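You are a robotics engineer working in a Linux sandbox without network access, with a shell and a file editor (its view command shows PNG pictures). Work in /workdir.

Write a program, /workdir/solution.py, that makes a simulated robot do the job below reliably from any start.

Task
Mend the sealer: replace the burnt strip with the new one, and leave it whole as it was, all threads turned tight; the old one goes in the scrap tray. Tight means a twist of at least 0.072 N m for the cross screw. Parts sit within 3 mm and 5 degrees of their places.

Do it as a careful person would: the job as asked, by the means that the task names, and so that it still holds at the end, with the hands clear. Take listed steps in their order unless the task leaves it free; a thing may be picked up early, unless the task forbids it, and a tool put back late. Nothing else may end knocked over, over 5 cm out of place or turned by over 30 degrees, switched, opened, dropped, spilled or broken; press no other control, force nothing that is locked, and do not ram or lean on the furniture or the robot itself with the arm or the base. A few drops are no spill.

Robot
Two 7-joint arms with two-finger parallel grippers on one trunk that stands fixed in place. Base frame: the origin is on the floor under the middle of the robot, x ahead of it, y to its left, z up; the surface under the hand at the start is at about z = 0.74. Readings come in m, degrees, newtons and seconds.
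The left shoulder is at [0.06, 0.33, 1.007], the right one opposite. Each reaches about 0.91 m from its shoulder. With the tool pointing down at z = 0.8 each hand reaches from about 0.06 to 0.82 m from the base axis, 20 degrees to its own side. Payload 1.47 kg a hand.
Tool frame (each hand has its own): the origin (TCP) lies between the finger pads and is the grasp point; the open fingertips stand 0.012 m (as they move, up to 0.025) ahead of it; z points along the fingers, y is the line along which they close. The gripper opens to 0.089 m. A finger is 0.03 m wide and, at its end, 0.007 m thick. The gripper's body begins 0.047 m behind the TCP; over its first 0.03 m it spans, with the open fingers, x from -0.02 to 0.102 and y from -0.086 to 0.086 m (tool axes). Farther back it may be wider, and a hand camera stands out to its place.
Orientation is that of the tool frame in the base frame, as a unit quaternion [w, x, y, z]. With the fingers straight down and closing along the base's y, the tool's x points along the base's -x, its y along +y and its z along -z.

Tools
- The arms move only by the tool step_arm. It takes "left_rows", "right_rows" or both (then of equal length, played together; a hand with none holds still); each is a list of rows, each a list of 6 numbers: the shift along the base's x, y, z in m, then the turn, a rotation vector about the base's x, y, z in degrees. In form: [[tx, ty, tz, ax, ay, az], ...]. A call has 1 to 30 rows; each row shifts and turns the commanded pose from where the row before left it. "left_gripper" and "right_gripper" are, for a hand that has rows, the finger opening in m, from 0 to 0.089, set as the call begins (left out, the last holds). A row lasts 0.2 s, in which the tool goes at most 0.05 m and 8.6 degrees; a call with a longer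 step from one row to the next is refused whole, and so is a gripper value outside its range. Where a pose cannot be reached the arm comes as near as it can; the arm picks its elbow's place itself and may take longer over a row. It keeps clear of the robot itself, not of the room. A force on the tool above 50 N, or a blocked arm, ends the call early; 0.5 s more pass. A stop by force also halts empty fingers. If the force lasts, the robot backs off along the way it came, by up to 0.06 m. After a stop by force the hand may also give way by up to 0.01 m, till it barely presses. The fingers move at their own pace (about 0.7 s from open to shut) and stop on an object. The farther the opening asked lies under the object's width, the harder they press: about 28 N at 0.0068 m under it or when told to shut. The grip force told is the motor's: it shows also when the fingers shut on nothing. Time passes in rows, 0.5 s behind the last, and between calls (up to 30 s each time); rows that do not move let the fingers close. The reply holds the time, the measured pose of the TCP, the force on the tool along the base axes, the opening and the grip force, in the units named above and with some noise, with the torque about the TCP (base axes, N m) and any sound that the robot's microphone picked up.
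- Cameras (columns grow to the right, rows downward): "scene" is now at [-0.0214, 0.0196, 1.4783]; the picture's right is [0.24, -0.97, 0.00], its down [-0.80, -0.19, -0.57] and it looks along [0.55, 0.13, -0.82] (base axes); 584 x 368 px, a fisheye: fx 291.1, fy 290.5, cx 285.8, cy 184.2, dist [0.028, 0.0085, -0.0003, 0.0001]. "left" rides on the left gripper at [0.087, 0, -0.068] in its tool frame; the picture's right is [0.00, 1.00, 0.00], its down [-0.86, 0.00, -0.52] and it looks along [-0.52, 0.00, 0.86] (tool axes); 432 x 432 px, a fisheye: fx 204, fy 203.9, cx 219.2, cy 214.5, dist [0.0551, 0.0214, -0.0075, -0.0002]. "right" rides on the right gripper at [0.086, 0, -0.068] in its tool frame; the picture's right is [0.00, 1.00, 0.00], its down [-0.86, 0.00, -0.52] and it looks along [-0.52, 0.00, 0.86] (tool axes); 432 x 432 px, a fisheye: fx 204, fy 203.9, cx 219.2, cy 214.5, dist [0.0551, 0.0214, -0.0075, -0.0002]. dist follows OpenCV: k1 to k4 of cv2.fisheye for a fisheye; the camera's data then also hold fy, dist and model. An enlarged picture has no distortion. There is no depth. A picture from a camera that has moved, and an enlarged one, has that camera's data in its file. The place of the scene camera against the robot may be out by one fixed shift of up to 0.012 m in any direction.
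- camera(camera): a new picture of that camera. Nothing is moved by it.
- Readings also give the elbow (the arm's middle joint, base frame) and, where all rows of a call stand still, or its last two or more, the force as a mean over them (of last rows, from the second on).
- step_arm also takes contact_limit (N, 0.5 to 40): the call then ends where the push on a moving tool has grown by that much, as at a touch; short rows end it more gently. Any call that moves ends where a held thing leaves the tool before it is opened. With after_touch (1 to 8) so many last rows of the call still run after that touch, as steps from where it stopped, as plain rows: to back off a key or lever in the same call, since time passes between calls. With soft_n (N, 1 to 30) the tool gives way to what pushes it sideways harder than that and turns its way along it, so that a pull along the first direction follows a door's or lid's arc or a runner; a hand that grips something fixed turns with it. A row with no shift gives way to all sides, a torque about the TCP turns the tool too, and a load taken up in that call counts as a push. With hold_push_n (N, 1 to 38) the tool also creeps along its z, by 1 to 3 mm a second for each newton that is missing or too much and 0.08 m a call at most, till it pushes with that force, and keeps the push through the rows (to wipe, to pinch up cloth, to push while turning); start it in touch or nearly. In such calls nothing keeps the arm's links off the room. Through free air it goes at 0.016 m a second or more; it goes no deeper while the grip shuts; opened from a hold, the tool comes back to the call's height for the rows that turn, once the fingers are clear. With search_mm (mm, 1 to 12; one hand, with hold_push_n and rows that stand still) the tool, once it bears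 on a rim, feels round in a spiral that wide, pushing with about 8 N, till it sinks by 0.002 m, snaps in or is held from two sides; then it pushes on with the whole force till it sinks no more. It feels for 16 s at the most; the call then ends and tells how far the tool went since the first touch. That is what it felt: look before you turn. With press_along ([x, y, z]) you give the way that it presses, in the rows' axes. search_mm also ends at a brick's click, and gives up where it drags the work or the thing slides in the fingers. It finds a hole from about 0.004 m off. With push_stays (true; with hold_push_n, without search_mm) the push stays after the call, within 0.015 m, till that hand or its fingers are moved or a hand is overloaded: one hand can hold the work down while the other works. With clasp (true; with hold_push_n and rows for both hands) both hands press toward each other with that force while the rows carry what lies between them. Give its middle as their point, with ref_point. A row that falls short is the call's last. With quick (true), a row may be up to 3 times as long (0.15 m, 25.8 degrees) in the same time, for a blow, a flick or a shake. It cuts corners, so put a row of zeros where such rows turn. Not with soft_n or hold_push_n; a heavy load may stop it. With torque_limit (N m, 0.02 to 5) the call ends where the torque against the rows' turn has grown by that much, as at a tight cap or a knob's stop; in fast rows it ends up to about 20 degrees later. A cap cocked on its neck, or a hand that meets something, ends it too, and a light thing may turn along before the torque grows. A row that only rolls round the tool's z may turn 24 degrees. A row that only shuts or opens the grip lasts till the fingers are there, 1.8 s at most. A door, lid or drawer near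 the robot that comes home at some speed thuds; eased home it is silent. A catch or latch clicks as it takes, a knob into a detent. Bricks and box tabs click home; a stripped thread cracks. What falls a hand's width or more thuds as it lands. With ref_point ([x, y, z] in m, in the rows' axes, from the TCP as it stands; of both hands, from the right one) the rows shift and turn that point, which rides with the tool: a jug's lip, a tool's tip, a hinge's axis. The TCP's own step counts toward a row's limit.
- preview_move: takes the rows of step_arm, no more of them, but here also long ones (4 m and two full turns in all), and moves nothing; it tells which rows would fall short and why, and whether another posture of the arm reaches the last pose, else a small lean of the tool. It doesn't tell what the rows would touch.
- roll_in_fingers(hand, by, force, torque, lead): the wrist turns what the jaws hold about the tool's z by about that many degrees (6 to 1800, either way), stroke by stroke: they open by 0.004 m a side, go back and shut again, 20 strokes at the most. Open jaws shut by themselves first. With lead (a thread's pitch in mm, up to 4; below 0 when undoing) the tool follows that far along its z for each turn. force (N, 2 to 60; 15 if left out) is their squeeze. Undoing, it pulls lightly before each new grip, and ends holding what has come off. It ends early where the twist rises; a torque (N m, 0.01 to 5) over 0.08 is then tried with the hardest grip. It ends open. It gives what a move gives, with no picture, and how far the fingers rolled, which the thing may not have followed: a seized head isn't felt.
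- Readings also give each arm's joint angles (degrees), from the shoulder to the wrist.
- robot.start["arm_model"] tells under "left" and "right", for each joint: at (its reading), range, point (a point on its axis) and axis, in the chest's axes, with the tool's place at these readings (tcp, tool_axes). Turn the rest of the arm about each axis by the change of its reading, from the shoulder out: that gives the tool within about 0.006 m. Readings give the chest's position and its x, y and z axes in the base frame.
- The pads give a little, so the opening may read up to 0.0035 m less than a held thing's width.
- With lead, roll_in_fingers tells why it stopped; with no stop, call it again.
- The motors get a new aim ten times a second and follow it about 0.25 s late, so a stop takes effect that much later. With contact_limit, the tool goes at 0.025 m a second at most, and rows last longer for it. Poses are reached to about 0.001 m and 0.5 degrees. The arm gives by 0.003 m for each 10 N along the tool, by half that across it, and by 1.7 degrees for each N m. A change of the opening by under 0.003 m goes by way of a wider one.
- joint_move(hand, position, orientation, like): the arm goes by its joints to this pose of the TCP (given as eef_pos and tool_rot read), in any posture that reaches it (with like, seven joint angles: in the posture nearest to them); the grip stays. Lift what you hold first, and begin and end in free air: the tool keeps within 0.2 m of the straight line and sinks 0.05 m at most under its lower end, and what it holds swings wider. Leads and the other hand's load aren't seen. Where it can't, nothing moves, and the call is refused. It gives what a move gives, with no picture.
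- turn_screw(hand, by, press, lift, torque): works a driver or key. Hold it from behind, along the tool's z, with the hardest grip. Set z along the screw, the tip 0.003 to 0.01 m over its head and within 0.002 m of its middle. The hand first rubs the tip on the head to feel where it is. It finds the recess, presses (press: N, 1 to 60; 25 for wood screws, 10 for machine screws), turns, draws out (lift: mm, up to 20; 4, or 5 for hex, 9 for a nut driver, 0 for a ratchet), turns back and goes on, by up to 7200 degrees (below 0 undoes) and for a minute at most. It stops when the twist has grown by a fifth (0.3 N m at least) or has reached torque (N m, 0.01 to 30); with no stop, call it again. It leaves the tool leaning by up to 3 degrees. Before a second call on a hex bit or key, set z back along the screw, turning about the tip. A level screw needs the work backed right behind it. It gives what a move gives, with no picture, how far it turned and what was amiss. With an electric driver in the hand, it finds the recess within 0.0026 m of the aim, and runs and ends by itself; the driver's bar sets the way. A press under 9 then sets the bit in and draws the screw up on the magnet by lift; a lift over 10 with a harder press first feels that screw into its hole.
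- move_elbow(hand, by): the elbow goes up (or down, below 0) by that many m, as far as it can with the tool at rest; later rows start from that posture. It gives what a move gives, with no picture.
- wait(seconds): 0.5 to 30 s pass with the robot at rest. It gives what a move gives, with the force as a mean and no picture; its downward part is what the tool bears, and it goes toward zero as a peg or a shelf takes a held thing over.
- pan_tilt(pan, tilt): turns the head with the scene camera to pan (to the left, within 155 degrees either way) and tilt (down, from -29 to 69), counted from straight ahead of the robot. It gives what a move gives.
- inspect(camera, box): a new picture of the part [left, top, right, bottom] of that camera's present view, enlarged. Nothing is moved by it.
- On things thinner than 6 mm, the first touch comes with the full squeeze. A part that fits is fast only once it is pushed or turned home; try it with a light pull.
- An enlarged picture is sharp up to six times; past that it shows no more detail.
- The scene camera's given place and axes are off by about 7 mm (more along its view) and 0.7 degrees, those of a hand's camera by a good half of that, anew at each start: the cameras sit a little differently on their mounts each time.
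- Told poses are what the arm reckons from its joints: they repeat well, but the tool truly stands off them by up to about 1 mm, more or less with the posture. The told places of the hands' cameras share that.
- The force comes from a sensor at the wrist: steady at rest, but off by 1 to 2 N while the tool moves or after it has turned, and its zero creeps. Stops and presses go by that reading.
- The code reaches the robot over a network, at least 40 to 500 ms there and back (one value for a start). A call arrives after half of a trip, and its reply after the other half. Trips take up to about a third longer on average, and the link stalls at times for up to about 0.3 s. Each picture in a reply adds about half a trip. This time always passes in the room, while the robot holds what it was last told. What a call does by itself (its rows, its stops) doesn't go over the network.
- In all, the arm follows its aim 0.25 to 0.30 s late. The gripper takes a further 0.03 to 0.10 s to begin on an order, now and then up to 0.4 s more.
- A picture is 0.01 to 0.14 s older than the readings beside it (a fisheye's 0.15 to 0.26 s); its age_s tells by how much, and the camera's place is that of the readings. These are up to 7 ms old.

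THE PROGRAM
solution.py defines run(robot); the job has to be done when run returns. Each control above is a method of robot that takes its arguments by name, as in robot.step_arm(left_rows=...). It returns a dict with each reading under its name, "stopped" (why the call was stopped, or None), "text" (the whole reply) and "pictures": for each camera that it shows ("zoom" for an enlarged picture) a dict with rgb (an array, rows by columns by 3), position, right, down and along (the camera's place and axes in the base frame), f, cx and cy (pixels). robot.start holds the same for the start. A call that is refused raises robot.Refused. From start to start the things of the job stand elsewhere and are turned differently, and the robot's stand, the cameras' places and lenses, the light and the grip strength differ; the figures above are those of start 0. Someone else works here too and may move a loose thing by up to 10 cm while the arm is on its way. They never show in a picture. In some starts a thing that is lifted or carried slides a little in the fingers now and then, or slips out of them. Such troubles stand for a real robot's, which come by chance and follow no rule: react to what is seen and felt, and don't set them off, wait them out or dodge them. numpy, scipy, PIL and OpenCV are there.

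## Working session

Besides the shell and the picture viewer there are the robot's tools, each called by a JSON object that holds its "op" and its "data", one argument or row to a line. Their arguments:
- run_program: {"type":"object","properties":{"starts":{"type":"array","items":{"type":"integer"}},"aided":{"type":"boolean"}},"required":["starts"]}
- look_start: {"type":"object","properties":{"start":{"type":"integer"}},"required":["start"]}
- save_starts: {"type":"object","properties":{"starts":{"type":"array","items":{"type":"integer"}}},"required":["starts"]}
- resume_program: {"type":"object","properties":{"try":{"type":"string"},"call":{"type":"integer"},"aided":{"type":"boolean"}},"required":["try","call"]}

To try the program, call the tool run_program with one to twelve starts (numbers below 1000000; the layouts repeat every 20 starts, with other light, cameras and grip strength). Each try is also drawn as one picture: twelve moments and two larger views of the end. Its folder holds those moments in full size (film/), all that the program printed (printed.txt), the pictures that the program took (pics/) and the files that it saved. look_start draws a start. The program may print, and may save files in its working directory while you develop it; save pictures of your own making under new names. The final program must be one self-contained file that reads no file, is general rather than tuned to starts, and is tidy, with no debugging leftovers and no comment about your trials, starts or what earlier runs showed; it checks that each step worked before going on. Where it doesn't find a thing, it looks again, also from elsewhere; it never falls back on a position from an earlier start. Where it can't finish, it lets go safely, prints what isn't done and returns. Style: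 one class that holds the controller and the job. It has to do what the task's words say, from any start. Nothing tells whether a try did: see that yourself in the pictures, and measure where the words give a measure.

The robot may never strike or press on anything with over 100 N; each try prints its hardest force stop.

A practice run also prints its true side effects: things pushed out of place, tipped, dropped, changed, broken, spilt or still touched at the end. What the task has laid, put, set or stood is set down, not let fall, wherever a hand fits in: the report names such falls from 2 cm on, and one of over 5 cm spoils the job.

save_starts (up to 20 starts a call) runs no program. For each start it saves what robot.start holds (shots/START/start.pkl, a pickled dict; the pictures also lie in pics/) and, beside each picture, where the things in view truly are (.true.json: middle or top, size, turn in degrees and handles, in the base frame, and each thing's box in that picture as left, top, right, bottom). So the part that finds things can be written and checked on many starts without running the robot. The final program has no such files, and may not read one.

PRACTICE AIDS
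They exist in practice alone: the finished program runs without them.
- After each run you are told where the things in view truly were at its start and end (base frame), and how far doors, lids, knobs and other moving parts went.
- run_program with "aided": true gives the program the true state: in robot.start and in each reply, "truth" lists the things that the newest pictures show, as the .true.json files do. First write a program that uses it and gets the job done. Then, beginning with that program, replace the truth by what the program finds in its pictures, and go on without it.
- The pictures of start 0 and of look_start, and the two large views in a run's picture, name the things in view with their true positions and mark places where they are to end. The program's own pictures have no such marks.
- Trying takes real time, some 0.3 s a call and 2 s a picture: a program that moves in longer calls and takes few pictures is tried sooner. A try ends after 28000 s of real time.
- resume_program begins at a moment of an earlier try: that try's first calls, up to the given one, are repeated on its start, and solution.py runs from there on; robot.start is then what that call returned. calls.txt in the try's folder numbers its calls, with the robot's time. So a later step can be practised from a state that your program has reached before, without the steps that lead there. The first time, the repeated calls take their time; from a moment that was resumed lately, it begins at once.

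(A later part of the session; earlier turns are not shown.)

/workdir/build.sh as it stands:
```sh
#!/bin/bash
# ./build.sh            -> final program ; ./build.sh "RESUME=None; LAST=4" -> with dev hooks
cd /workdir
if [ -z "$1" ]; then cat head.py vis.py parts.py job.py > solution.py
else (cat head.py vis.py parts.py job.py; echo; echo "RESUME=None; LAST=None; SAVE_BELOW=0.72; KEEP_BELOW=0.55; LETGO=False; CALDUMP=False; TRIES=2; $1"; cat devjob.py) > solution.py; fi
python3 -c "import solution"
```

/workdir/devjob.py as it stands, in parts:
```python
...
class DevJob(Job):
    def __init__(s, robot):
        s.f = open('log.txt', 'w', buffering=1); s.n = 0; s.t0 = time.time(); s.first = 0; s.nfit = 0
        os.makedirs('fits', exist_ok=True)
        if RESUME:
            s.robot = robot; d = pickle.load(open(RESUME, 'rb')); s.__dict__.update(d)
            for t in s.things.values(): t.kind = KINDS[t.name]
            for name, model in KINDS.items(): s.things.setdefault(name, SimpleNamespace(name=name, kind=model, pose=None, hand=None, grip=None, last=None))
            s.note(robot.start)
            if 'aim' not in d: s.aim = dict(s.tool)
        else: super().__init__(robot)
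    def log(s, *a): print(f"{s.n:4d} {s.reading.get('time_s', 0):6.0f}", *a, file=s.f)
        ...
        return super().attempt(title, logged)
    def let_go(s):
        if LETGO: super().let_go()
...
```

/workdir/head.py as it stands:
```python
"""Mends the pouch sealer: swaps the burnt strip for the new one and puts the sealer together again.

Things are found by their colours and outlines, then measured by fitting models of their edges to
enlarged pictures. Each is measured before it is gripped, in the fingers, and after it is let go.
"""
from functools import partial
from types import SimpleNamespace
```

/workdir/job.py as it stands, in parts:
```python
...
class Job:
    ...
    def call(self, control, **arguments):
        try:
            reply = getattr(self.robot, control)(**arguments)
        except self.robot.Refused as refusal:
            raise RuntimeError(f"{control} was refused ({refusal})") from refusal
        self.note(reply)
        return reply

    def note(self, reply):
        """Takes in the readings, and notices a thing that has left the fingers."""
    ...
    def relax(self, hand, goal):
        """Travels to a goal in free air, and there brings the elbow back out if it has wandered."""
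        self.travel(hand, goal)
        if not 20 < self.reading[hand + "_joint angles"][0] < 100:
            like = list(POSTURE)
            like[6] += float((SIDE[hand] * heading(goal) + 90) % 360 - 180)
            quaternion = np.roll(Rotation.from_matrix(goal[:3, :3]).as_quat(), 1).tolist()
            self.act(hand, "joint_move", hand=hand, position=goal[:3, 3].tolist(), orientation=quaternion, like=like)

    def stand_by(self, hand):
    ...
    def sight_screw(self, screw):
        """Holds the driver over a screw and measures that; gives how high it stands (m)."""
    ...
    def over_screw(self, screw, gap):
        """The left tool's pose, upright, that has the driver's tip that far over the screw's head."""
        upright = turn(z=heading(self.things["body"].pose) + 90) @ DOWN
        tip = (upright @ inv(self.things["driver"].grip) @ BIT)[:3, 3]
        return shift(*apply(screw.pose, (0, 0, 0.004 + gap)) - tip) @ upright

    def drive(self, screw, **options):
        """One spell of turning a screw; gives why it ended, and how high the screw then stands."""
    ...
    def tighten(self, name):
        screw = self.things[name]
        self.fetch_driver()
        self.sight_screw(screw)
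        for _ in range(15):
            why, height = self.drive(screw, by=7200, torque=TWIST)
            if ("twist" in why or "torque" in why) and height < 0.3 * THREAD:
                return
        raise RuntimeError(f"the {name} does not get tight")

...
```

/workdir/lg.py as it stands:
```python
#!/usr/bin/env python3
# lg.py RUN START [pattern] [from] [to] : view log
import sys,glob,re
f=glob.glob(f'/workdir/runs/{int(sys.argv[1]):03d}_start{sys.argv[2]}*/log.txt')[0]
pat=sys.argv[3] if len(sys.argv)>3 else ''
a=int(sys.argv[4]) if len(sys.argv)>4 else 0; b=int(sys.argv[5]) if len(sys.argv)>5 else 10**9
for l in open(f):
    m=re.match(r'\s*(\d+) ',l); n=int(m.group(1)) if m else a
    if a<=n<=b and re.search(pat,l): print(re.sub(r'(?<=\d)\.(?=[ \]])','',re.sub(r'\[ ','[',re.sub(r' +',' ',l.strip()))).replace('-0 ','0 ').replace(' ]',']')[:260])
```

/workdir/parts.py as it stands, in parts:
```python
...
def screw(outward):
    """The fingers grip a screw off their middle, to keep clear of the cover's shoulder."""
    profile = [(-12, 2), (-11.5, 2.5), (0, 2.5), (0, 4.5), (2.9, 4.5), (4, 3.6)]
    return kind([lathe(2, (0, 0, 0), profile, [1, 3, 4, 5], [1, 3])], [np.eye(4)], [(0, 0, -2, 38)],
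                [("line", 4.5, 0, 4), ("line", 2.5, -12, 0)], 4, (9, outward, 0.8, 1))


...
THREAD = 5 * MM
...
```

```bash
cd /workdir && ./lg.py 028 0 | cut -c1-330 | head -30; ./lg.py 027 0 . 365 390 | cut -c1-300; cat runs/028_start0/calls.txt | tail -8 | cut -c1-300
```

```text
384 784 STEP 5 undo the left screw real 0
385 785 step_ l 3 [392.7 7.3 1071.8] [0.9 2.4 -93.4] F [0.3, -0.1, -0.8] w 28.9
385 785 TROUBLE the left arm fell short of its aim
386 787 step_ l 1 [389.8 7.4 1091.1] [1 2.3 -93.1] F [0.0, -0.4, -0.7] w 28.9
387 793 step_ l 27 [327.3 279.1 1092.2] [0.1 0.4 89.5] F [0.1, 0.3, -0.7] w 28.9 [-56, 88, 148, 122, -48, 134, -6]
388 793 TROUBLE joint_move was refused (it found no way there; nothing moved)
388 793 END real 8
368 756 fit73 body 0.90 moved [0.17 -0.2 -0.03 0 0 0.01] at [401.39 30.27 813.35 0 0 -0.08]
368 756 fit74 right screw 0.90 moved [0.01 -0.05 1.56 0 0 0] at [0.01 -118.05 8.11 0 0 0]
369 760 step_ l 3 [402.5 -94.7 1013.2] [-0.1 0.3 90] F [-0.1, -0.1, -0.5] w 29.3
370 762 step_ l 8 [402.9 -94.4 998.3] [-0.1 0.3 90] F [0.1, 0.1, -0.7] w 29.3
371 813 turn_ l 0 [400.3 -86.6 994] [2 2.5 -80.8] F [0.1, 0.4, -1.0] w 29.3 [91, 20, -48, 94, 13, 76, 141] turned: -463.0 | stopped: it comes no further out
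371 813 turn {'stopped': 'it comes no further out', 'time_s': 812.8, 'turned': -463.0}
372 815 step_ l 8 [400.2 -87.4 1025.6] [2 2.4 -80.8] F [0.3, -0.1, -0.8] w 29.3
373 817 step_ l 3 [399.1 -86.9 1090.7] [2 2.4 -80.9] F [-0.3, -0.4, -1.0] w 29.3
374 823 step_ l 28 [326.6 280.3 1091.6] [0.4 -0.1 90] F [-0.1, 0.1, -0.8] w 29.3 [100, -72, -38, 125, -40, 116, -24]
375 825 joint l 0 [327.8 279.9 1091.2] [0.1 0 90.2] F [0.0, 0.2, -0.7] w 29.3 [70, -54, -33, 129, -27, 99, -45]
378 825 fit75 driver H 0.92 moved [1.11 -1.52 -0.03 0 0 0.91] at [-74.78 251.14 264.85 -67.32 71.04 -66.86]
379 831 step_ l 13 [400.9 -96 1091.5] [-0.1 0.1 89.5] F [-0.1, 0.0, -0.8] w 29.3 [84, 18, -42, 78, 12, 88, -47]
380 833 step_ l 4 [401 -96.1 1021.8] [0 0 89.5] F [0.1, 0.2, -0.5] w 29.3
384 833 fit76 body 0.92 moved [-0.02 -0.01 0.03 0 0 -0.02] at [401.36 30.26 813.38 0 0 -0.1]
384 833 fit77 right screw 0.89 moved [0.02 -0.07 0.49 0 0 0] at [0.02 -118.07 8.6 0 0 0]
384 833 STEP 5 undo the left screw real 506
384 833 END real 506
380 781.9 s step_arm
381 782.2 s camera
382 782.7 s inspect
383 783.2 s inspect
384 783.6 s inspect
385 785.3 s step_arm
386 786.6 s step_arm
387 792.8 s step_arm
```

```bash
cd /workdir && paste <(cat runs/027_start0/calls.txt) <(cat runs/028_start0/calls.txt) | awk 'NR%40==0 || /turn_screw/ || (NR>232 && NR<240)' | cut -c1-120; head -3 runs/028_start0/calls.txt; ls runs/028_start0
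```

```text
40 57.5 s inspect	40 57.5 s inspect
80 133.3 s step_arm	80 133.3 s step_arm
120 182.8 s camera	120 182.8 s camera
160 229.5 s step_arm	160 229.5 s step_arm
200 271.6 s step_arm	200 271.6 s step_arm
233 308.9 s camera	233 308.9 s camera
234 309.3 s inspect	234 309.3 s inspect
235 309.8 s inspect	235 309.8 s inspect
236 311.0 s step_arm	236 311.0 s step_arm
237 313.4 s step_arm	237 313.4 s step_arm
238 317.5 s step_arm	238 317.5 s step_arm
239 320.9 s step_arm	239 320.9 s step_arm
240 323.0 s step_arm	240 323.0 s step_arm
280 388.0 s step_arm	280 388.0 s step_arm
309 498.0 s turn_screw	309 496.7 s turn_screw
320 517.7 s inspect	320 516.3 s inspect
325 575.7 s turn_screw	325 556.3 s turn_screw
340 662.6 s turn_screw	340 611.8 s turn_screw
356 738.5 s turn_screw	356 681.6 s turn_screw
360 748.9 s camera	360 691.8 s camera
371 812.8 s turn_screw	371 768.7 s turn_screw
1 1.4 s pan_tilt
2 1.7 s camera
3 5.2 s step_arm
calls.txt
film
film.png
fits
log.txt
pics
printed.txt
solution.py
state5.pkl
```

```bash
cd /workdir && python3 - <<'E'
import re
s=open('job.py').read()
s=s.replace('''if ("twist" in why or "torque" in why) and height < 0.3 * THREAD:''','''if why and "recess" not in why and height < 0.3 * THREAD:''')
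s=s.replace('''            self.act(hand, "joint_move", hand=hand, position=goal[:3, 3].tolist(), orientation=quaternion, like=like)
''','''            self.act(hand, "joint_move", hand=hand, position=goal[:3, 3].tolist(), orientation=quaternion, like=like)
''')
open('job.py','w').write(s)
d=open('devjob.py').read()
d=d.replace('''            s.note(robot.start)
            if 'aim' not in d: s.aim = dict(s.tool)
''','''            s.note(robot.start)
            if SYNC: s.call('wait', seconds=0.5); s.aim = dict(s.tool)
''')
d=d.replace('''    def let_go(s):''','''    def sight_screw(s, screw):
        if SYNC and getattr(s, 'turned', False):
            s.turned = False
            goal = s.over_screw(screw, 0.045)
            s.act('left', 'joint_move', hand='left', position=goal[:3, 3].tolist(), orientation=np.roll(Rotation.from_matrix(goal[:3, :3]).as_quat(), 1).tolist(), like=s.post)
        h = super().sight_screw(screw); s.post = list(s.reading['left_joint angles']); s.log('HEIGHT', screw.name, round(h * 1000, 1))
        return h
    def act(s, side, control, **k):
        if control == 'turn_screw': s.turned = True
        return super().act(side, control, **k)
    def undo(s, name):
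        super().undo(name)
        for _ in range(SPARE): s.drive(s.things[name], by=-7200)
    def let_go(s):''')
open('devjob.py','w').write(d)
b=open('build.sh').read().replace('RESUME=None; LAST=None;','RESUME=None; SYNC=False; SPARE=0; LAST=None;')
open('build.sh','w').write(b)
E
./build.sh "SAVE_BELOW=0.75; TRIES=3; SYNC=True; SPARE=1"; nproc
```

```text
2
```

{"op": "run_program", "data": {
  "starts": [100,101,102,103,107,113,115,110],
  "aided": true
}}

```text
start 100: the program ran to its end; ended at 379 s after 264 calls; force stops 0; side effects: sealer driver is still touched; picture: runs/029_start100/film.png
truly, at the start (base frame, m): new strip middle [0.272, 0.3, 0.764], turned -90.0 degrees; strip cover middle [0.402, 0.03, 0.82], turned -90.0 degrees; sealer arm middle [0.402, 0.027, 0.851], turned -90.0 degrees; hinge pin middle [0.395, 0.182, 0.846], turned -90.0 degrees; sealer scrap top [0.48, -0.305, 0.756], turned -90.0 degrees; leaflet middle [0.635, 0.2, 0.885], turned -90.0 degrees; sealer body middle [0.401, 0.03, 0.805], turned -90.0 degrees; sealer board middle [0.467, 0.0, 0.754], turned -90.0 degrees; cross screwdriver middle [0.262, -0.27, 0.767], turned 90.0 degrees
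truly, at the end (base frame, m): new strip middle [0.248, 0.03, 0.756], turned -90.0 degrees; strip cover middle [0.402, 0.03, 0.82], turned -90.0 degrees; sealer arm middle [0.298, 0.029, 0.773], turned -90.0 degrees; hinge pin middle [0.398, 0.306, 0.761], turned -91.0 degrees; sealer scrap top [0.48, -0.305, 0.756], turned -90.0 degrees; cross screwdriver middle [0.314, 0.154, 0.836], turned 90.0 degrees; sealer body middle [0.401, 0.03, 0.805], turned -90.0 degrees; sealer board middle [0.467, 0.0, 0.754], turned -90.0 degrees; leaflet middle [0.635, 0.2, 0.885], turned -90.0 degrees; scrap tray middle [0.48, -0.305, 0.762], turned -90.0 degrees
Trying to lay the new strip ready: the new strip slipped out of the fingers.
Trying to lay the new strip ready: the left arm stopped (stopped in row 1 (left hand): the held thing left the tool; the commanded pose is now the measured one).
Trying to undo the right screw: the driver slipped out of the fingers.
Trying to undo the right screw: the right arm stopped (stopped in row 1 (right hand): the held thing left the tool; the commanded pose is now the measured one).
Trying to undo the right screw: the left arm fell short of its aim.
Gave up: the left arm fell short of its aim. Not done: undo the right screw; undo the left screw; stand the right screw in its holder; stand the left screw in its holder; lift off the cover; lay the burnt strip in the scrap tray; set the new strip on its pegs; set the cover on; set the left screw in; set the right screw in; tighten the left screw; tighten the right screw; put the driver back; set the arm in its fork; push the hinge pin in; clear the hands.

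start 101: the program ran to its end; ended at 762 s after 388 calls; force stops 0; side effects: sealer driver is still touched; picture: runs/029_start101/film.png
truly, at the start (base frame, m): new strip middle [0.272, 0.35, 0.764], turned -90.0 degrees; strip cover middle [0.402, 0.08, 0.82], turned -90.0 degrees; sealer arm middle [0.402, 0.077, 0.851], turned -90.0 degrees; hinge pin middle [0.395, 0.232, 0.846], turned -90.0 degrees; sealer scrap top [0.48, -0.255, 0.756], turned -90.0 degrees; leaflet middle [0.635, 0.25, 0.885], turned -90.0 degrees; sealer body middle [0.4, 0.08, 0.805], turned -90.0 degrees; sealer board middle [0.467, 0.05, 0.754], turned -90.0 degrees; cross screwdriver middle [0.262, -0.22, 0.767], turned 90.0 degrees; scrap tray middle [0.48, -0.255, 0.762], turned -90.0 degrees
truly, at the end (base frame, m): new strip middle [0.246, 0.079, 0.756], turned -90.0 degrees; strip cover middle [0.402, 0.08, 0.82], turned -90.0 degrees; sealer arm middle [0.387, 0.073, 0.848], turned -96.0 degrees; hinge pin middle [0.396, 0.353, 0.761], turned -90.0 degrees; cross screw middle [0.402, -0.038, 0.818], turned 4.0 degrees; sealer scrap top [0.48, -0.255, 0.756], turned -90.0 degrees; cross screwdriver middle [0.407, 0.19, 0.959], turned 56.0 degrees; sealer body middle [0.4, 0.08, 0.805], turned -90.0 degrees; leaflet middle [0.635, 0.25, 0.885], turned -90.0 degrees; sealer board middle [0.467, 0.05, 0.754], turned -90.0 degrees; scrap tray middle [0.48, -0.255, 0.762], turned -90.0 degrees
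Trying to lift off the arm: the left arm fell short of its aim.
Trying to undo the right screw: the right screw is not to be seen in its hole.
Trying to undo the left screw: the left screw is not to be seen in its hole.
Trying to undo the left screw: the left screw is not to be seen in its hole.
Trying to undo the left screw: the left screw is not to be seen in its hole.
Gave up: the left screw is not to be seen in its hole. Not done: undo the left screw; stand the right screw in its holder; stand the left screw in its holder; lift off the cover; lay the burnt strip in the scrap tray; set the new strip on its pegs; set the cover on; set the left screw in; set the right screw in; tighten the left screw; tighten the right screw; put the driver back; set the arm in its fork; push the hinge pin in; clear the hands.

start 102: the program ran to its end; ended at 1064 s after 452 calls; force stops 0; side effects: sealer driver is still touched; picture: runs/029_start102/film.png
truly, at the start (base frame, m): new strip middle [0.322, 0.3, 0.764], turned -90.0 degrees; strip cover middle [0.452, 0.03, 0.82], turned -90.0 degrees; sealer arm middle [0.452, 0.027, 0.851], turned -90.0 degrees; hinge pin middle [0.445, 0.182, 0.846], turned -90.0 degrees; sealer scrap top [0.53, -0.305, 0.756], turned -90.0 degrees; sealer body middle [0.451, 0.03, 0.805], turned -90.0 degrees; leaflet middle [0.685, 0.2, 0.885], turned -90.0 degrees; cross screwdriver middle [0.312, -0.27, 0.767], turned 90.0 degrees; sealer board middle [0.517, 0.0, 0.754], turned -90.0 degrees; scrap tray middle [0.53, -0.305, 0.762], turned -90.0 degrees
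truly, at the end (base frame, m): new strip middle [0.297, 0.029, 0.756], turned -90.0 degrees; strip cover middle [0.452, 0.029, 0.82], turned -90.0 degrees; sealer arm middle [0.347, 0.028, 0.773], turned -90.0 degrees; hinge pin middle [0.446, 0.304, 0.761], turned -90.0 degrees; cross screw middle [0.452, 0.148, 0.817], turned 50.0 degrees; cross screw middle [0.452, -0.088, 0.818], turned 35.0 degrees; sealer scrap top [0.53, -0.305, 0.756], turned -90.0 degrees; cross screwdriver middle [0.457, 0.13, 0.968], turned -51.0 degrees; sealer body middle [0.451, 0.03, 0.805], turned -90.0 degrees; leaflet middle [0.685, 0.2, 0.885], turned -90.0 degrees; sealer board middle [0.517, 0.0, 0.754], turned -90.0 degrees; scrap tray middle [0.53, -0.305, 0.762], turned -90.0 degrees
Trying to undo the right screw: the driver slipped out of the fingers.
Trying to undo the right screw: the right arm stopped (stopped in row 2 (right hand): the held thing left the tool; the commanded pose is now the measured one).
Trying to undo the left screw: the driver cannot be made out in the fingers.
Trying to undo the left screw: the driver cannot be made out in the fingers.
Trying to undo the left screw: the left screw is not to be seen in its hole.
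Gave up: the left screw is not to be seen in its hole. Not done: undo the left screw; stand the right screw in its holder; stand the left screw in its holder; lift off the cover; lay the burnt strip in the scrap tray; set the new strip on its pegs; set the cover on; set the left screw in; set the right screw in; tighten the left screw; tighten the right screw; put the driver back; set the arm in its fork; push the hinge pin in; clear the hands.

start 103: the program ran to its end; ended at 1193 s after 553 calls; force stops 0; side effects: sealer driver is still touched; picture: runs/029_start103/film.png
truly, at the start (base frame, m): new strip middle [0.272, 0.25, 0.764], turned -90.0 degrees; strip cover middle [0.402, -0.02, 0.82], turned -90.0 degrees; sealer arm middle [0.402, -0.023, 0.851], turned -90.0 degrees; hinge pin middle [0.395, 0.132, 0.846], turned -90.0 degrees; sealer scrap top [0.48, -0.355, 0.756], turned -90.0 degrees; leaflet middle [0.635, 0.15, 0.885], turned -90.0 degrees; sealer body middle [0.4, -0.02, 0.805], turned -90.0 degrees; sealer board middle [0.467, -0.05, 0.754], turned -90.0 degrees; cross screwdriver middle [0.262, -0.32, 0.767], turned 90.0 degrees
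truly, at the end (base frame, m): new strip middle [0.247, -0.021, 0.756], turned -90.0 degrees; strip cover middle [0.402, -0.02, 0.82], turned -90.0 degrees; sealer arm middle [0.297, -0.024, 0.773], turned -90.0 degrees; hinge pin middle [0.397, 0.255, 0.761], turned -90.0 degrees; cross screw middle [0.402, 0.098, 0.813], turned -90.0 degrees; sealer scrap top [0.48, -0.355, 0.756], turned -90.0 degrees; cross screwdriver middle [0.376, -0.28, 1.004], turned -85.0 degrees; scrap tray middle [0.48, -0.355, 0.762], turned -90.0 degrees; sealer body middle [0.401, -0.02, 0.805], turned -90.0 degrees; sealer board middle [0.467, -0.05, 0.754], turned -90.0 degrees; leaflet middle [0.635, 0.15, 0.885], turned -90.0 degrees
Trying to undo the right screw: the driver cannot be made out in the fingers.
Trying to undo the right screw: the driver cannot be made out in the fingers.
Trying to undo the right screw: the driver cannot be made out in the fingers.
Gave up: the driver cannot be made out in the fingers. Not done: undo the right screw; undo the left screw; stand the right screw in its holder; stand the left screw in its holder; lift off the cover; lay the burnt strip in the scrap tray; set the new strip on its pegs; set the cover on; set the left screw in; set the right screw in; tighten the left screw; tighten the right screw; put the driver back; set the arm in its fork; push the hinge pin in; clear the hands.

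start 107: the program ran to its end; ended at 1393 s after 534 calls; force stops 0; side effects: sealer screw1 is still touched; sealer driver is still touched; picture: runs/029_start107/film.png
truly, at the start (base frame, m): new strip middle [0.272, 0.4, 0.764], turned -90.0 degrees; strip cover middle [0.402, 0.13, 0.82], turned -90.0 degrees; sealer arm middle [0.402, 0.127, 0.851], turned -90.0 degrees; hinge pin middle [0.395, 0.282, 0.846], turned -90.0 degrees; sealer scrap top [0.48, -0.205, 0.756], turned -90.0 degrees; sealer body middle [0.401, 0.13, 0.805], turned -90.0 degrees; sealer board middle [0.467, 0.1, 0.754], turned -90.0 degrees; scrap tray middle [0.48, -0.205, 0.762], turned -90.0 degrees; leaflet middle [0.635, 0.3, 0.885], turned -90.0 degrees; cross screwdriver middle [0.262, -0.17, 0.767], turned 90.0 degrees
truly, at the end (base frame, m): new strip middle [0.248, 0.13, 0.756], turned -90.0 degrees; strip cover middle [0.402, 0.13, 0.82], turned -90.0 degrees; sealer arm middle [0.297, 0.127, 0.773], turned -90.0 degrees; hinge pin middle [0.397, 0.402, 0.761], turned -90.0 degrees; cross screw middle [0.341, -0.128, 0.781], turned 4.0 degrees; sealer scrap top [0.48, -0.205, 0.756], turned -90.0 degrees; cross screwdriver middle [0.346, 0.478, 0.918], turned 7.0 degrees; scrap tray middle [0.48, -0.205, 0.762], turned -90.0 degrees; sealer board middle [0.467, 0.1, 0.754], turned -90.0 degrees; sealer body middle [0.4, 0.13, 0.805], turned -90.0 degrees; leaflet middle [0.635, 0.3, 0.885], turned -90.0 degrees
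Trying to undo the right screw: the right camera's views of the sealer disagree.
Trying to undo the left screw: the driver cannot be made out in the fingers.
Trying to stand the right screw in its holder: the right hand is held down.
Trying to stand the right screw in its holder: the right hand is held down.
Trying to stand the right screw in its holder: the right screw stopped 9.4 mm short of its place.
Gave up: the right screw stopped 9.4 mm short of its place. Not done: stand the right screw in its holder; stand the left screw in its holder; lift off the cover; lay the burnt strip in the scrap tray; set the new strip on its pegs; set the cover on; set the left screw in; set the right screw in; tighten the left screw; tighten the right screw; put the driver back; set the arm in its fork; push the hinge pin in; clear the hands.

start 113: the program ran to its end; ended at 1794 s after 790 calls; force stops 0; side effects: none; picture: runs/029_start113/film.png
truly, at the start (base frame, m): new strip middle [0.322, 0.35, 0.764], turned -90.0 degrees; strip cover middle [0.452, 0.08, 0.82], turned -90.0 degrees; sealer arm middle [0.452, 0.077, 0.851], turned -90.0 degrees; hinge pin middle [0.445, 0.232, 0.846], turned -90.0 degrees; sealer scrap top [0.53, -0.255, 0.756], turned -90.0 degrees; sealer body middle [0.451, 0.08, 0.805], turned -90.0 degrees; cross screwdriver middle [0.312, -0.22, 0.767], turned 90.0 degrees; leaflet middle [0.685, 0.25, 0.885], turned -90.0 degrees; scrap tray middle [0.53, -0.255, 0.762], turned -90.0 degrees; sealer board middle [0.517, 0.05, 0.754], turned -90.0 degrees
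truly, at the end (base frame, m): new strip middle [0.297, 0.079, 0.756], turned -90.0 degrees; strip cover middle [0.452, 0.08, 0.82], turned -90.0 degrees; sealer arm middle [0.347, 0.076, 0.773], turned -90.0 degrees; hinge pin middle [0.467, 0.286, 0.761], turned 107.0 degrees; cross screw middle [0.452, 0.198, 0.813], turned -90.0 degrees; sealer scrap top [0.53, -0.255, 0.756], turned -90.0 degrees; cross screwdriver middle [0.461, 0.398, 0.76], turned -140.0 degrees; sealer body middle [0.451, 0.08, 0.805], turned -90.0 degrees; leaflet middle [0.685, 0.25, 0.885], turned -90.0 degrees; scrap tray middle [0.53, -0.255, 0.762], turned -90.0 degrees
Trying to lay the new strip ready: the new strip slipped out of the fingers.
Trying to undo the right screw: the right screw does not come loose.
Trying to undo the right screw: the driver slipped out of the fingers.
Trying to undo the right screw: the left arm stopped (stopped in row 1 (left hand): the held thing left the tool; the commanded pose is now the measured one).
Gave up: the left arm stopped (stopped in row 1 (left hand): the held thing left the tool; the commanded pose is now the measured one). Not done: undo the right screw; undo the left screw; stand the right screw in its holder; stand the left screw in its holder; lift off the cover; lay the burnt strip in the scrap tray; set the new strip on its pegs; set the cover on; set the left screw in; set the right screw in; tighten the left screw; tighten the right screw; put the driver back; set the arm in its fork; push the hinge pin in; clear the hands.

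start 115: the program ran to its end; ended at 328 s after 252 calls; force stops 0; side effects: sealer driver is still touched; picture: runs/029_start115/film.png
truly, at the start (base frame, m): new strip middle [0.372, 0.25, 0.764], turned -90.0 degrees; strip cover middle [0.502, -0.02, 0.82], turned -90.0 degrees; sealer arm middle [0.502, -0.023, 0.851], turned -90.0 degrees; hinge pin middle [0.495, 0.132, 0.846], turned -90.0 degrees; sealer scrap top [0.58, -0.355, 0.756], turned -90.0 degrees; sealer body middle [0.5, -0.02, 0.805], turned -90.0 degrees; cross screwdriver middle [0.362, -0.32, 0.767], turned 90.0 degrees; leaflet middle [0.735, 0.15, 0.885], turned -90.0 degrees; scrap tray middle [0.58, -0.355, 0.762], turned -90.0 degrees; sealer board middle [0.567, -0.05, 0.754], turned -90.0 degrees
truly, at the end (base frame, m): new strip middle [0.347, -0.02, 0.756], turned -90.0 degrees; strip cover middle [0.502, -0.02, 0.82], turned -90.0 degrees; sealer arm middle [0.397, -0.021, 0.773], turned -90.0 degrees; hinge pin middle [0.497, 0.253, 0.761], turned -89.0 degrees; cross screw middle [0.502, 0.098, 0.813], turned -90.0 degrees; sealer scrap top [0.58, -0.355, 0.756], turned -90.0 degrees; cross screwdriver middle [0.503, -0.125, 1.026], turned 35.0 degrees; sealer body middle [0.5, -0.02, 0.805], turned -90.0 degrees; sealer board middle [0.567, -0.05, 0.754], turned -90.0 degrees; scrap tray middle [0.58, -0.355, 0.762], turned -90.0 degrees; leaflet middle [0.735, 0.15, 0.885], turned -90.0 degrees
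Trying to undo the right screw: the left arm fell short of its aim.
Trying to undo the right screw: the left arm fell short of its aim.
Trying to undo the right screw: the left arm fell short of its aim.
Gave up: the left arm fell short of its aim. Not done: undo the right screw; undo the left screw; stand the right screw in its holder; stand the left screw in its holder; lift off the cover; lay the burnt strip in the scrap tray; set the new strip on its pegs; set the cover on; set the left screw in; set the right screw in; tighten the left screw; tighten the right screw; put the driver back; set the arm in its fork; push the hinge pin in; clear the hands.

start 110: the program ran to its end; ended at 1225 s after 504 calls; force stops 0; side effects: none; picture: runs/029_start110/film.png
truly, at the start (base frame, m): new strip middle [0.272, 0.3, 0.764], turned -90.0 degrees; strip cover middle [0.402, 0.03, 0.82], turned -90.0 degrees; sealer arm middle [0.402, 0.027, 0.851], turned -90.0 degrees; hinge pin middle [0.395, 0.182, 0.846], turned -90.0 degrees; sealer scrap top [0.48, -0.305, 0.756], turned -90.0 degrees; sealer body middle [0.401, 0.03, 0.805], turned -90.0 degrees; sealer board middle [0.467, 0.0, 0.754], turned -90.0 degrees; scrap tray middle [0.48, -0.305, 0.762], turned -90.0 degrees; cross screwdriver middle [0.262, -0.27, 0.767], turned 90.0 degrees; leaflet middle [0.635, 0.2, 0.885], turned -90.0 degrees
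truly, at the end (base frame, m): new strip middle [0.272, 0.3, 0.764], turned -90.0 degrees; strip cover middle [0.402, 0.03, 0.82], turned -90.0 degrees; sealer arm middle [0.298, 0.026, 0.773], turned -90.0 degrees; hinge pin middle [0.396, 0.302, 0.761], turned -90.0 degrees; cross screw middle [0.402, 0.148, 0.813], turned -90.0 degrees; cross screw middle [0.402, -0.088, 0.818], turned -35.0 degrees; cross screwdriver middle [0.339, -0.023, 0.767], turned -84.0 degrees; sealer body middle [0.401, 0.03, 0.805], turned -90.0 degrees; sealer board middle [0.467, 0.0, 0.754], turned -90.0 degrees; scrap tray middle [0.48, -0.305, 0.762], turned -90.0 degrees; leaflet middle [0.635, 0.2, 0.885], turned -90.0 degrees
Trying to undo the right screw: the driver slipped out of the fingers.
Trying to undo the right screw: the driver is nowhere to be seen.
Trying to undo the right screw: the right arm fell short of its aim.
Gave up: the right arm fell short of its aim. Not done: undo the right screw; undo the left screw; stand the right screw in its holder; stand the left screw in its holder; lift off the cover; lay the burnt strip in the scrap tray; set the new strip on its pegs; set the cover on; set the left screw in; set the right screw in; tighten the left screw; tighten the right screw; put the driver back; set the arm in its fork; push the hinge pin in; clear the hands.
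```

```bash
cd /workdir; for s in 100 102 113 110; do echo == $s; ./lg.py 029 $s | grep -B3 -A1 "TROUBLE the .* slipped" | cut -c1-230; done
```

```text
== 100
142 206 step_ l 1 [273.5 299.5 788.4] [0 0.3 89.8] F [0.4, 0.3, 0.0] w 31.6
143 208 step_ l 1 [273.5 299.5 788.4] [-0.4 -0.1 89.8] F [0.4, 0.6, -0.2] w 16.0
144 209 step_ l 5 [273 299.5 805.7] [-0.4 -0.1 89.8] F [0.0, -0.3, 0.0] w 0.0
144 209 TROUBLE the new strip slipped out of the fingers
145 210 step_ l 9 [273.3 299.7 806.5] [-0.4 -0.1 89.8] F [-0.3, -0.2, 0.0] w 0.0 stopped in row 1 (left hand): the held thing left the tool; the commanded pose is now the measured one
--
237 329 step_ r 1 [261.5 -291.1 781.7] [-2.9 -3.3 -90] F [0.5, -0.1, 0.5] w 30.4
238 331 step_ r 6 [261.1 -291.6 801.1] [-2.9 -3.3 -90] F [-0.2, 0.0, -1.1] w 29.6
239 333 step_ r 8 [260.7 -291.7 1020.7] [-2.8 -3.2 -90] F [0.2, 0.0, -0.4] w 0.0
239 333 TROUBLE the driver slipped out of the fingers
240 334 step_ r 9 [260.8 -291.7 1020.5] [-2.8 -3.2 -90] F [0.2, -0.3, -0.2] w 0.0 stopped in row 1 (right hand): the held thing left the tool; the commanded pose is now the measured one
== 102
203 258 step_ r 1 [311 -289.9 779.6] [-2.9 -2.7 -90] F [-0.6, 0.4, -0.1] w 30.0
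204 260 step_ r 6 [310.9 -290.2 800] [-2.9 -2.7 -90] F [0.2, 0.0, -1.2] w 30.0
205 263 step_ r 8 [311.3 -290.3 1020.1] [-2.9 -2.8 -90] F [0.1, 0.1, -0.3] w 9.9 heard: thud
205 263 TROUBLE the driver slipped out of the fingers
206 264 step_ r 9 [311.6 -290 1032.5] [-2.8 -2.9 -90] F [-1.0, 0.4, 0.1] w 0.0 stopped in row 2 (right hand): the held thing left the tool; the commanded pose is now the measured one
== 113
144 184 step_ l 1 [321.5 348.5 786.7] [0 0.1 90] F [-0.1, 0.1, 0.2] w 16.1
145 186 step_ l 5 [321.7 348.6 804.8] [0 0.1 90] F [0.1, -0.2, -0.1] w 11.3
146 187 step_ l 1 [321.7 349.2 820] [0 0.1 90.1] F [-0.2, 0.0, 0.1] w 0.0 stopped in row 1 (left hand): the held thing left the tool; the commanded pose is now the measured one
146 187 TROUBLE the new strip slipped out of the fingers
147 189 step_ l 8 [321.7 348.6 1050.4] [-0.1 0 90] F [0.2, 0.2, 0.1] w 0.0
--
787 1787 step_ r 26 [329.5 -499.3 1049.8] [0 -0.1 -89.6] F [-0.4, 0.3, 0.3] w 58.0 [61, -75, -46, 127, -49, 112, -68]
788 1788 step_ l 2 [450.8 -3.9 1089.7] [-45 -0.1 0.1] F [-0.1, -0.2, -0.8] w 34.0
789 1793 step_ l 15 [377 328.6 1088.3] [0 -0.1 89.8] F [0.1, -0.3, 0.0] w 0.0 [82, -60, -44, 122, -39, 105, -46] heard: thud | stopped in row 15 (left hand): the held thing left the tool; the commanded pose is now the measured one
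789 1793 TROUBLE the driver slipped out of the fingers
790 1794 step_ l 6 [376.6 329.1 1088.4] [0 -0.1 89.8] F [-0.2, 0.8, 0.0] w 0.0 stopped in row 1 (left hand): the held thing left the tool; the commanded pose is now the measured one
== 110
333 778 step_ l 8 [399.9 -87 1009.2] [-0.3 0.3 89.6] F [0.0, -0.6, -1.0] w 34.0
334 803 turn_ l 0 [404.2 -85.4 1000.8] [0.1 -0.3 -118.2] F [0.3, -0.3, -0.2] w 0.0 [56, 12, -7, 96, 2, 71, 111] turned: -129.0 | stopped: the bit has slid off the head
334 803 turn {'stopped': 'the bit has slid off the head', 'time_s': 802.6, 'turned': -129.0}
334 803 TROUBLE the driver slipped out of the fingers
335 804 step_ l 2 [404 -85.3 1049.3] [0.1 -0.3 -118.2] F [0.3, -0.1, -0.4] w 0.0
```

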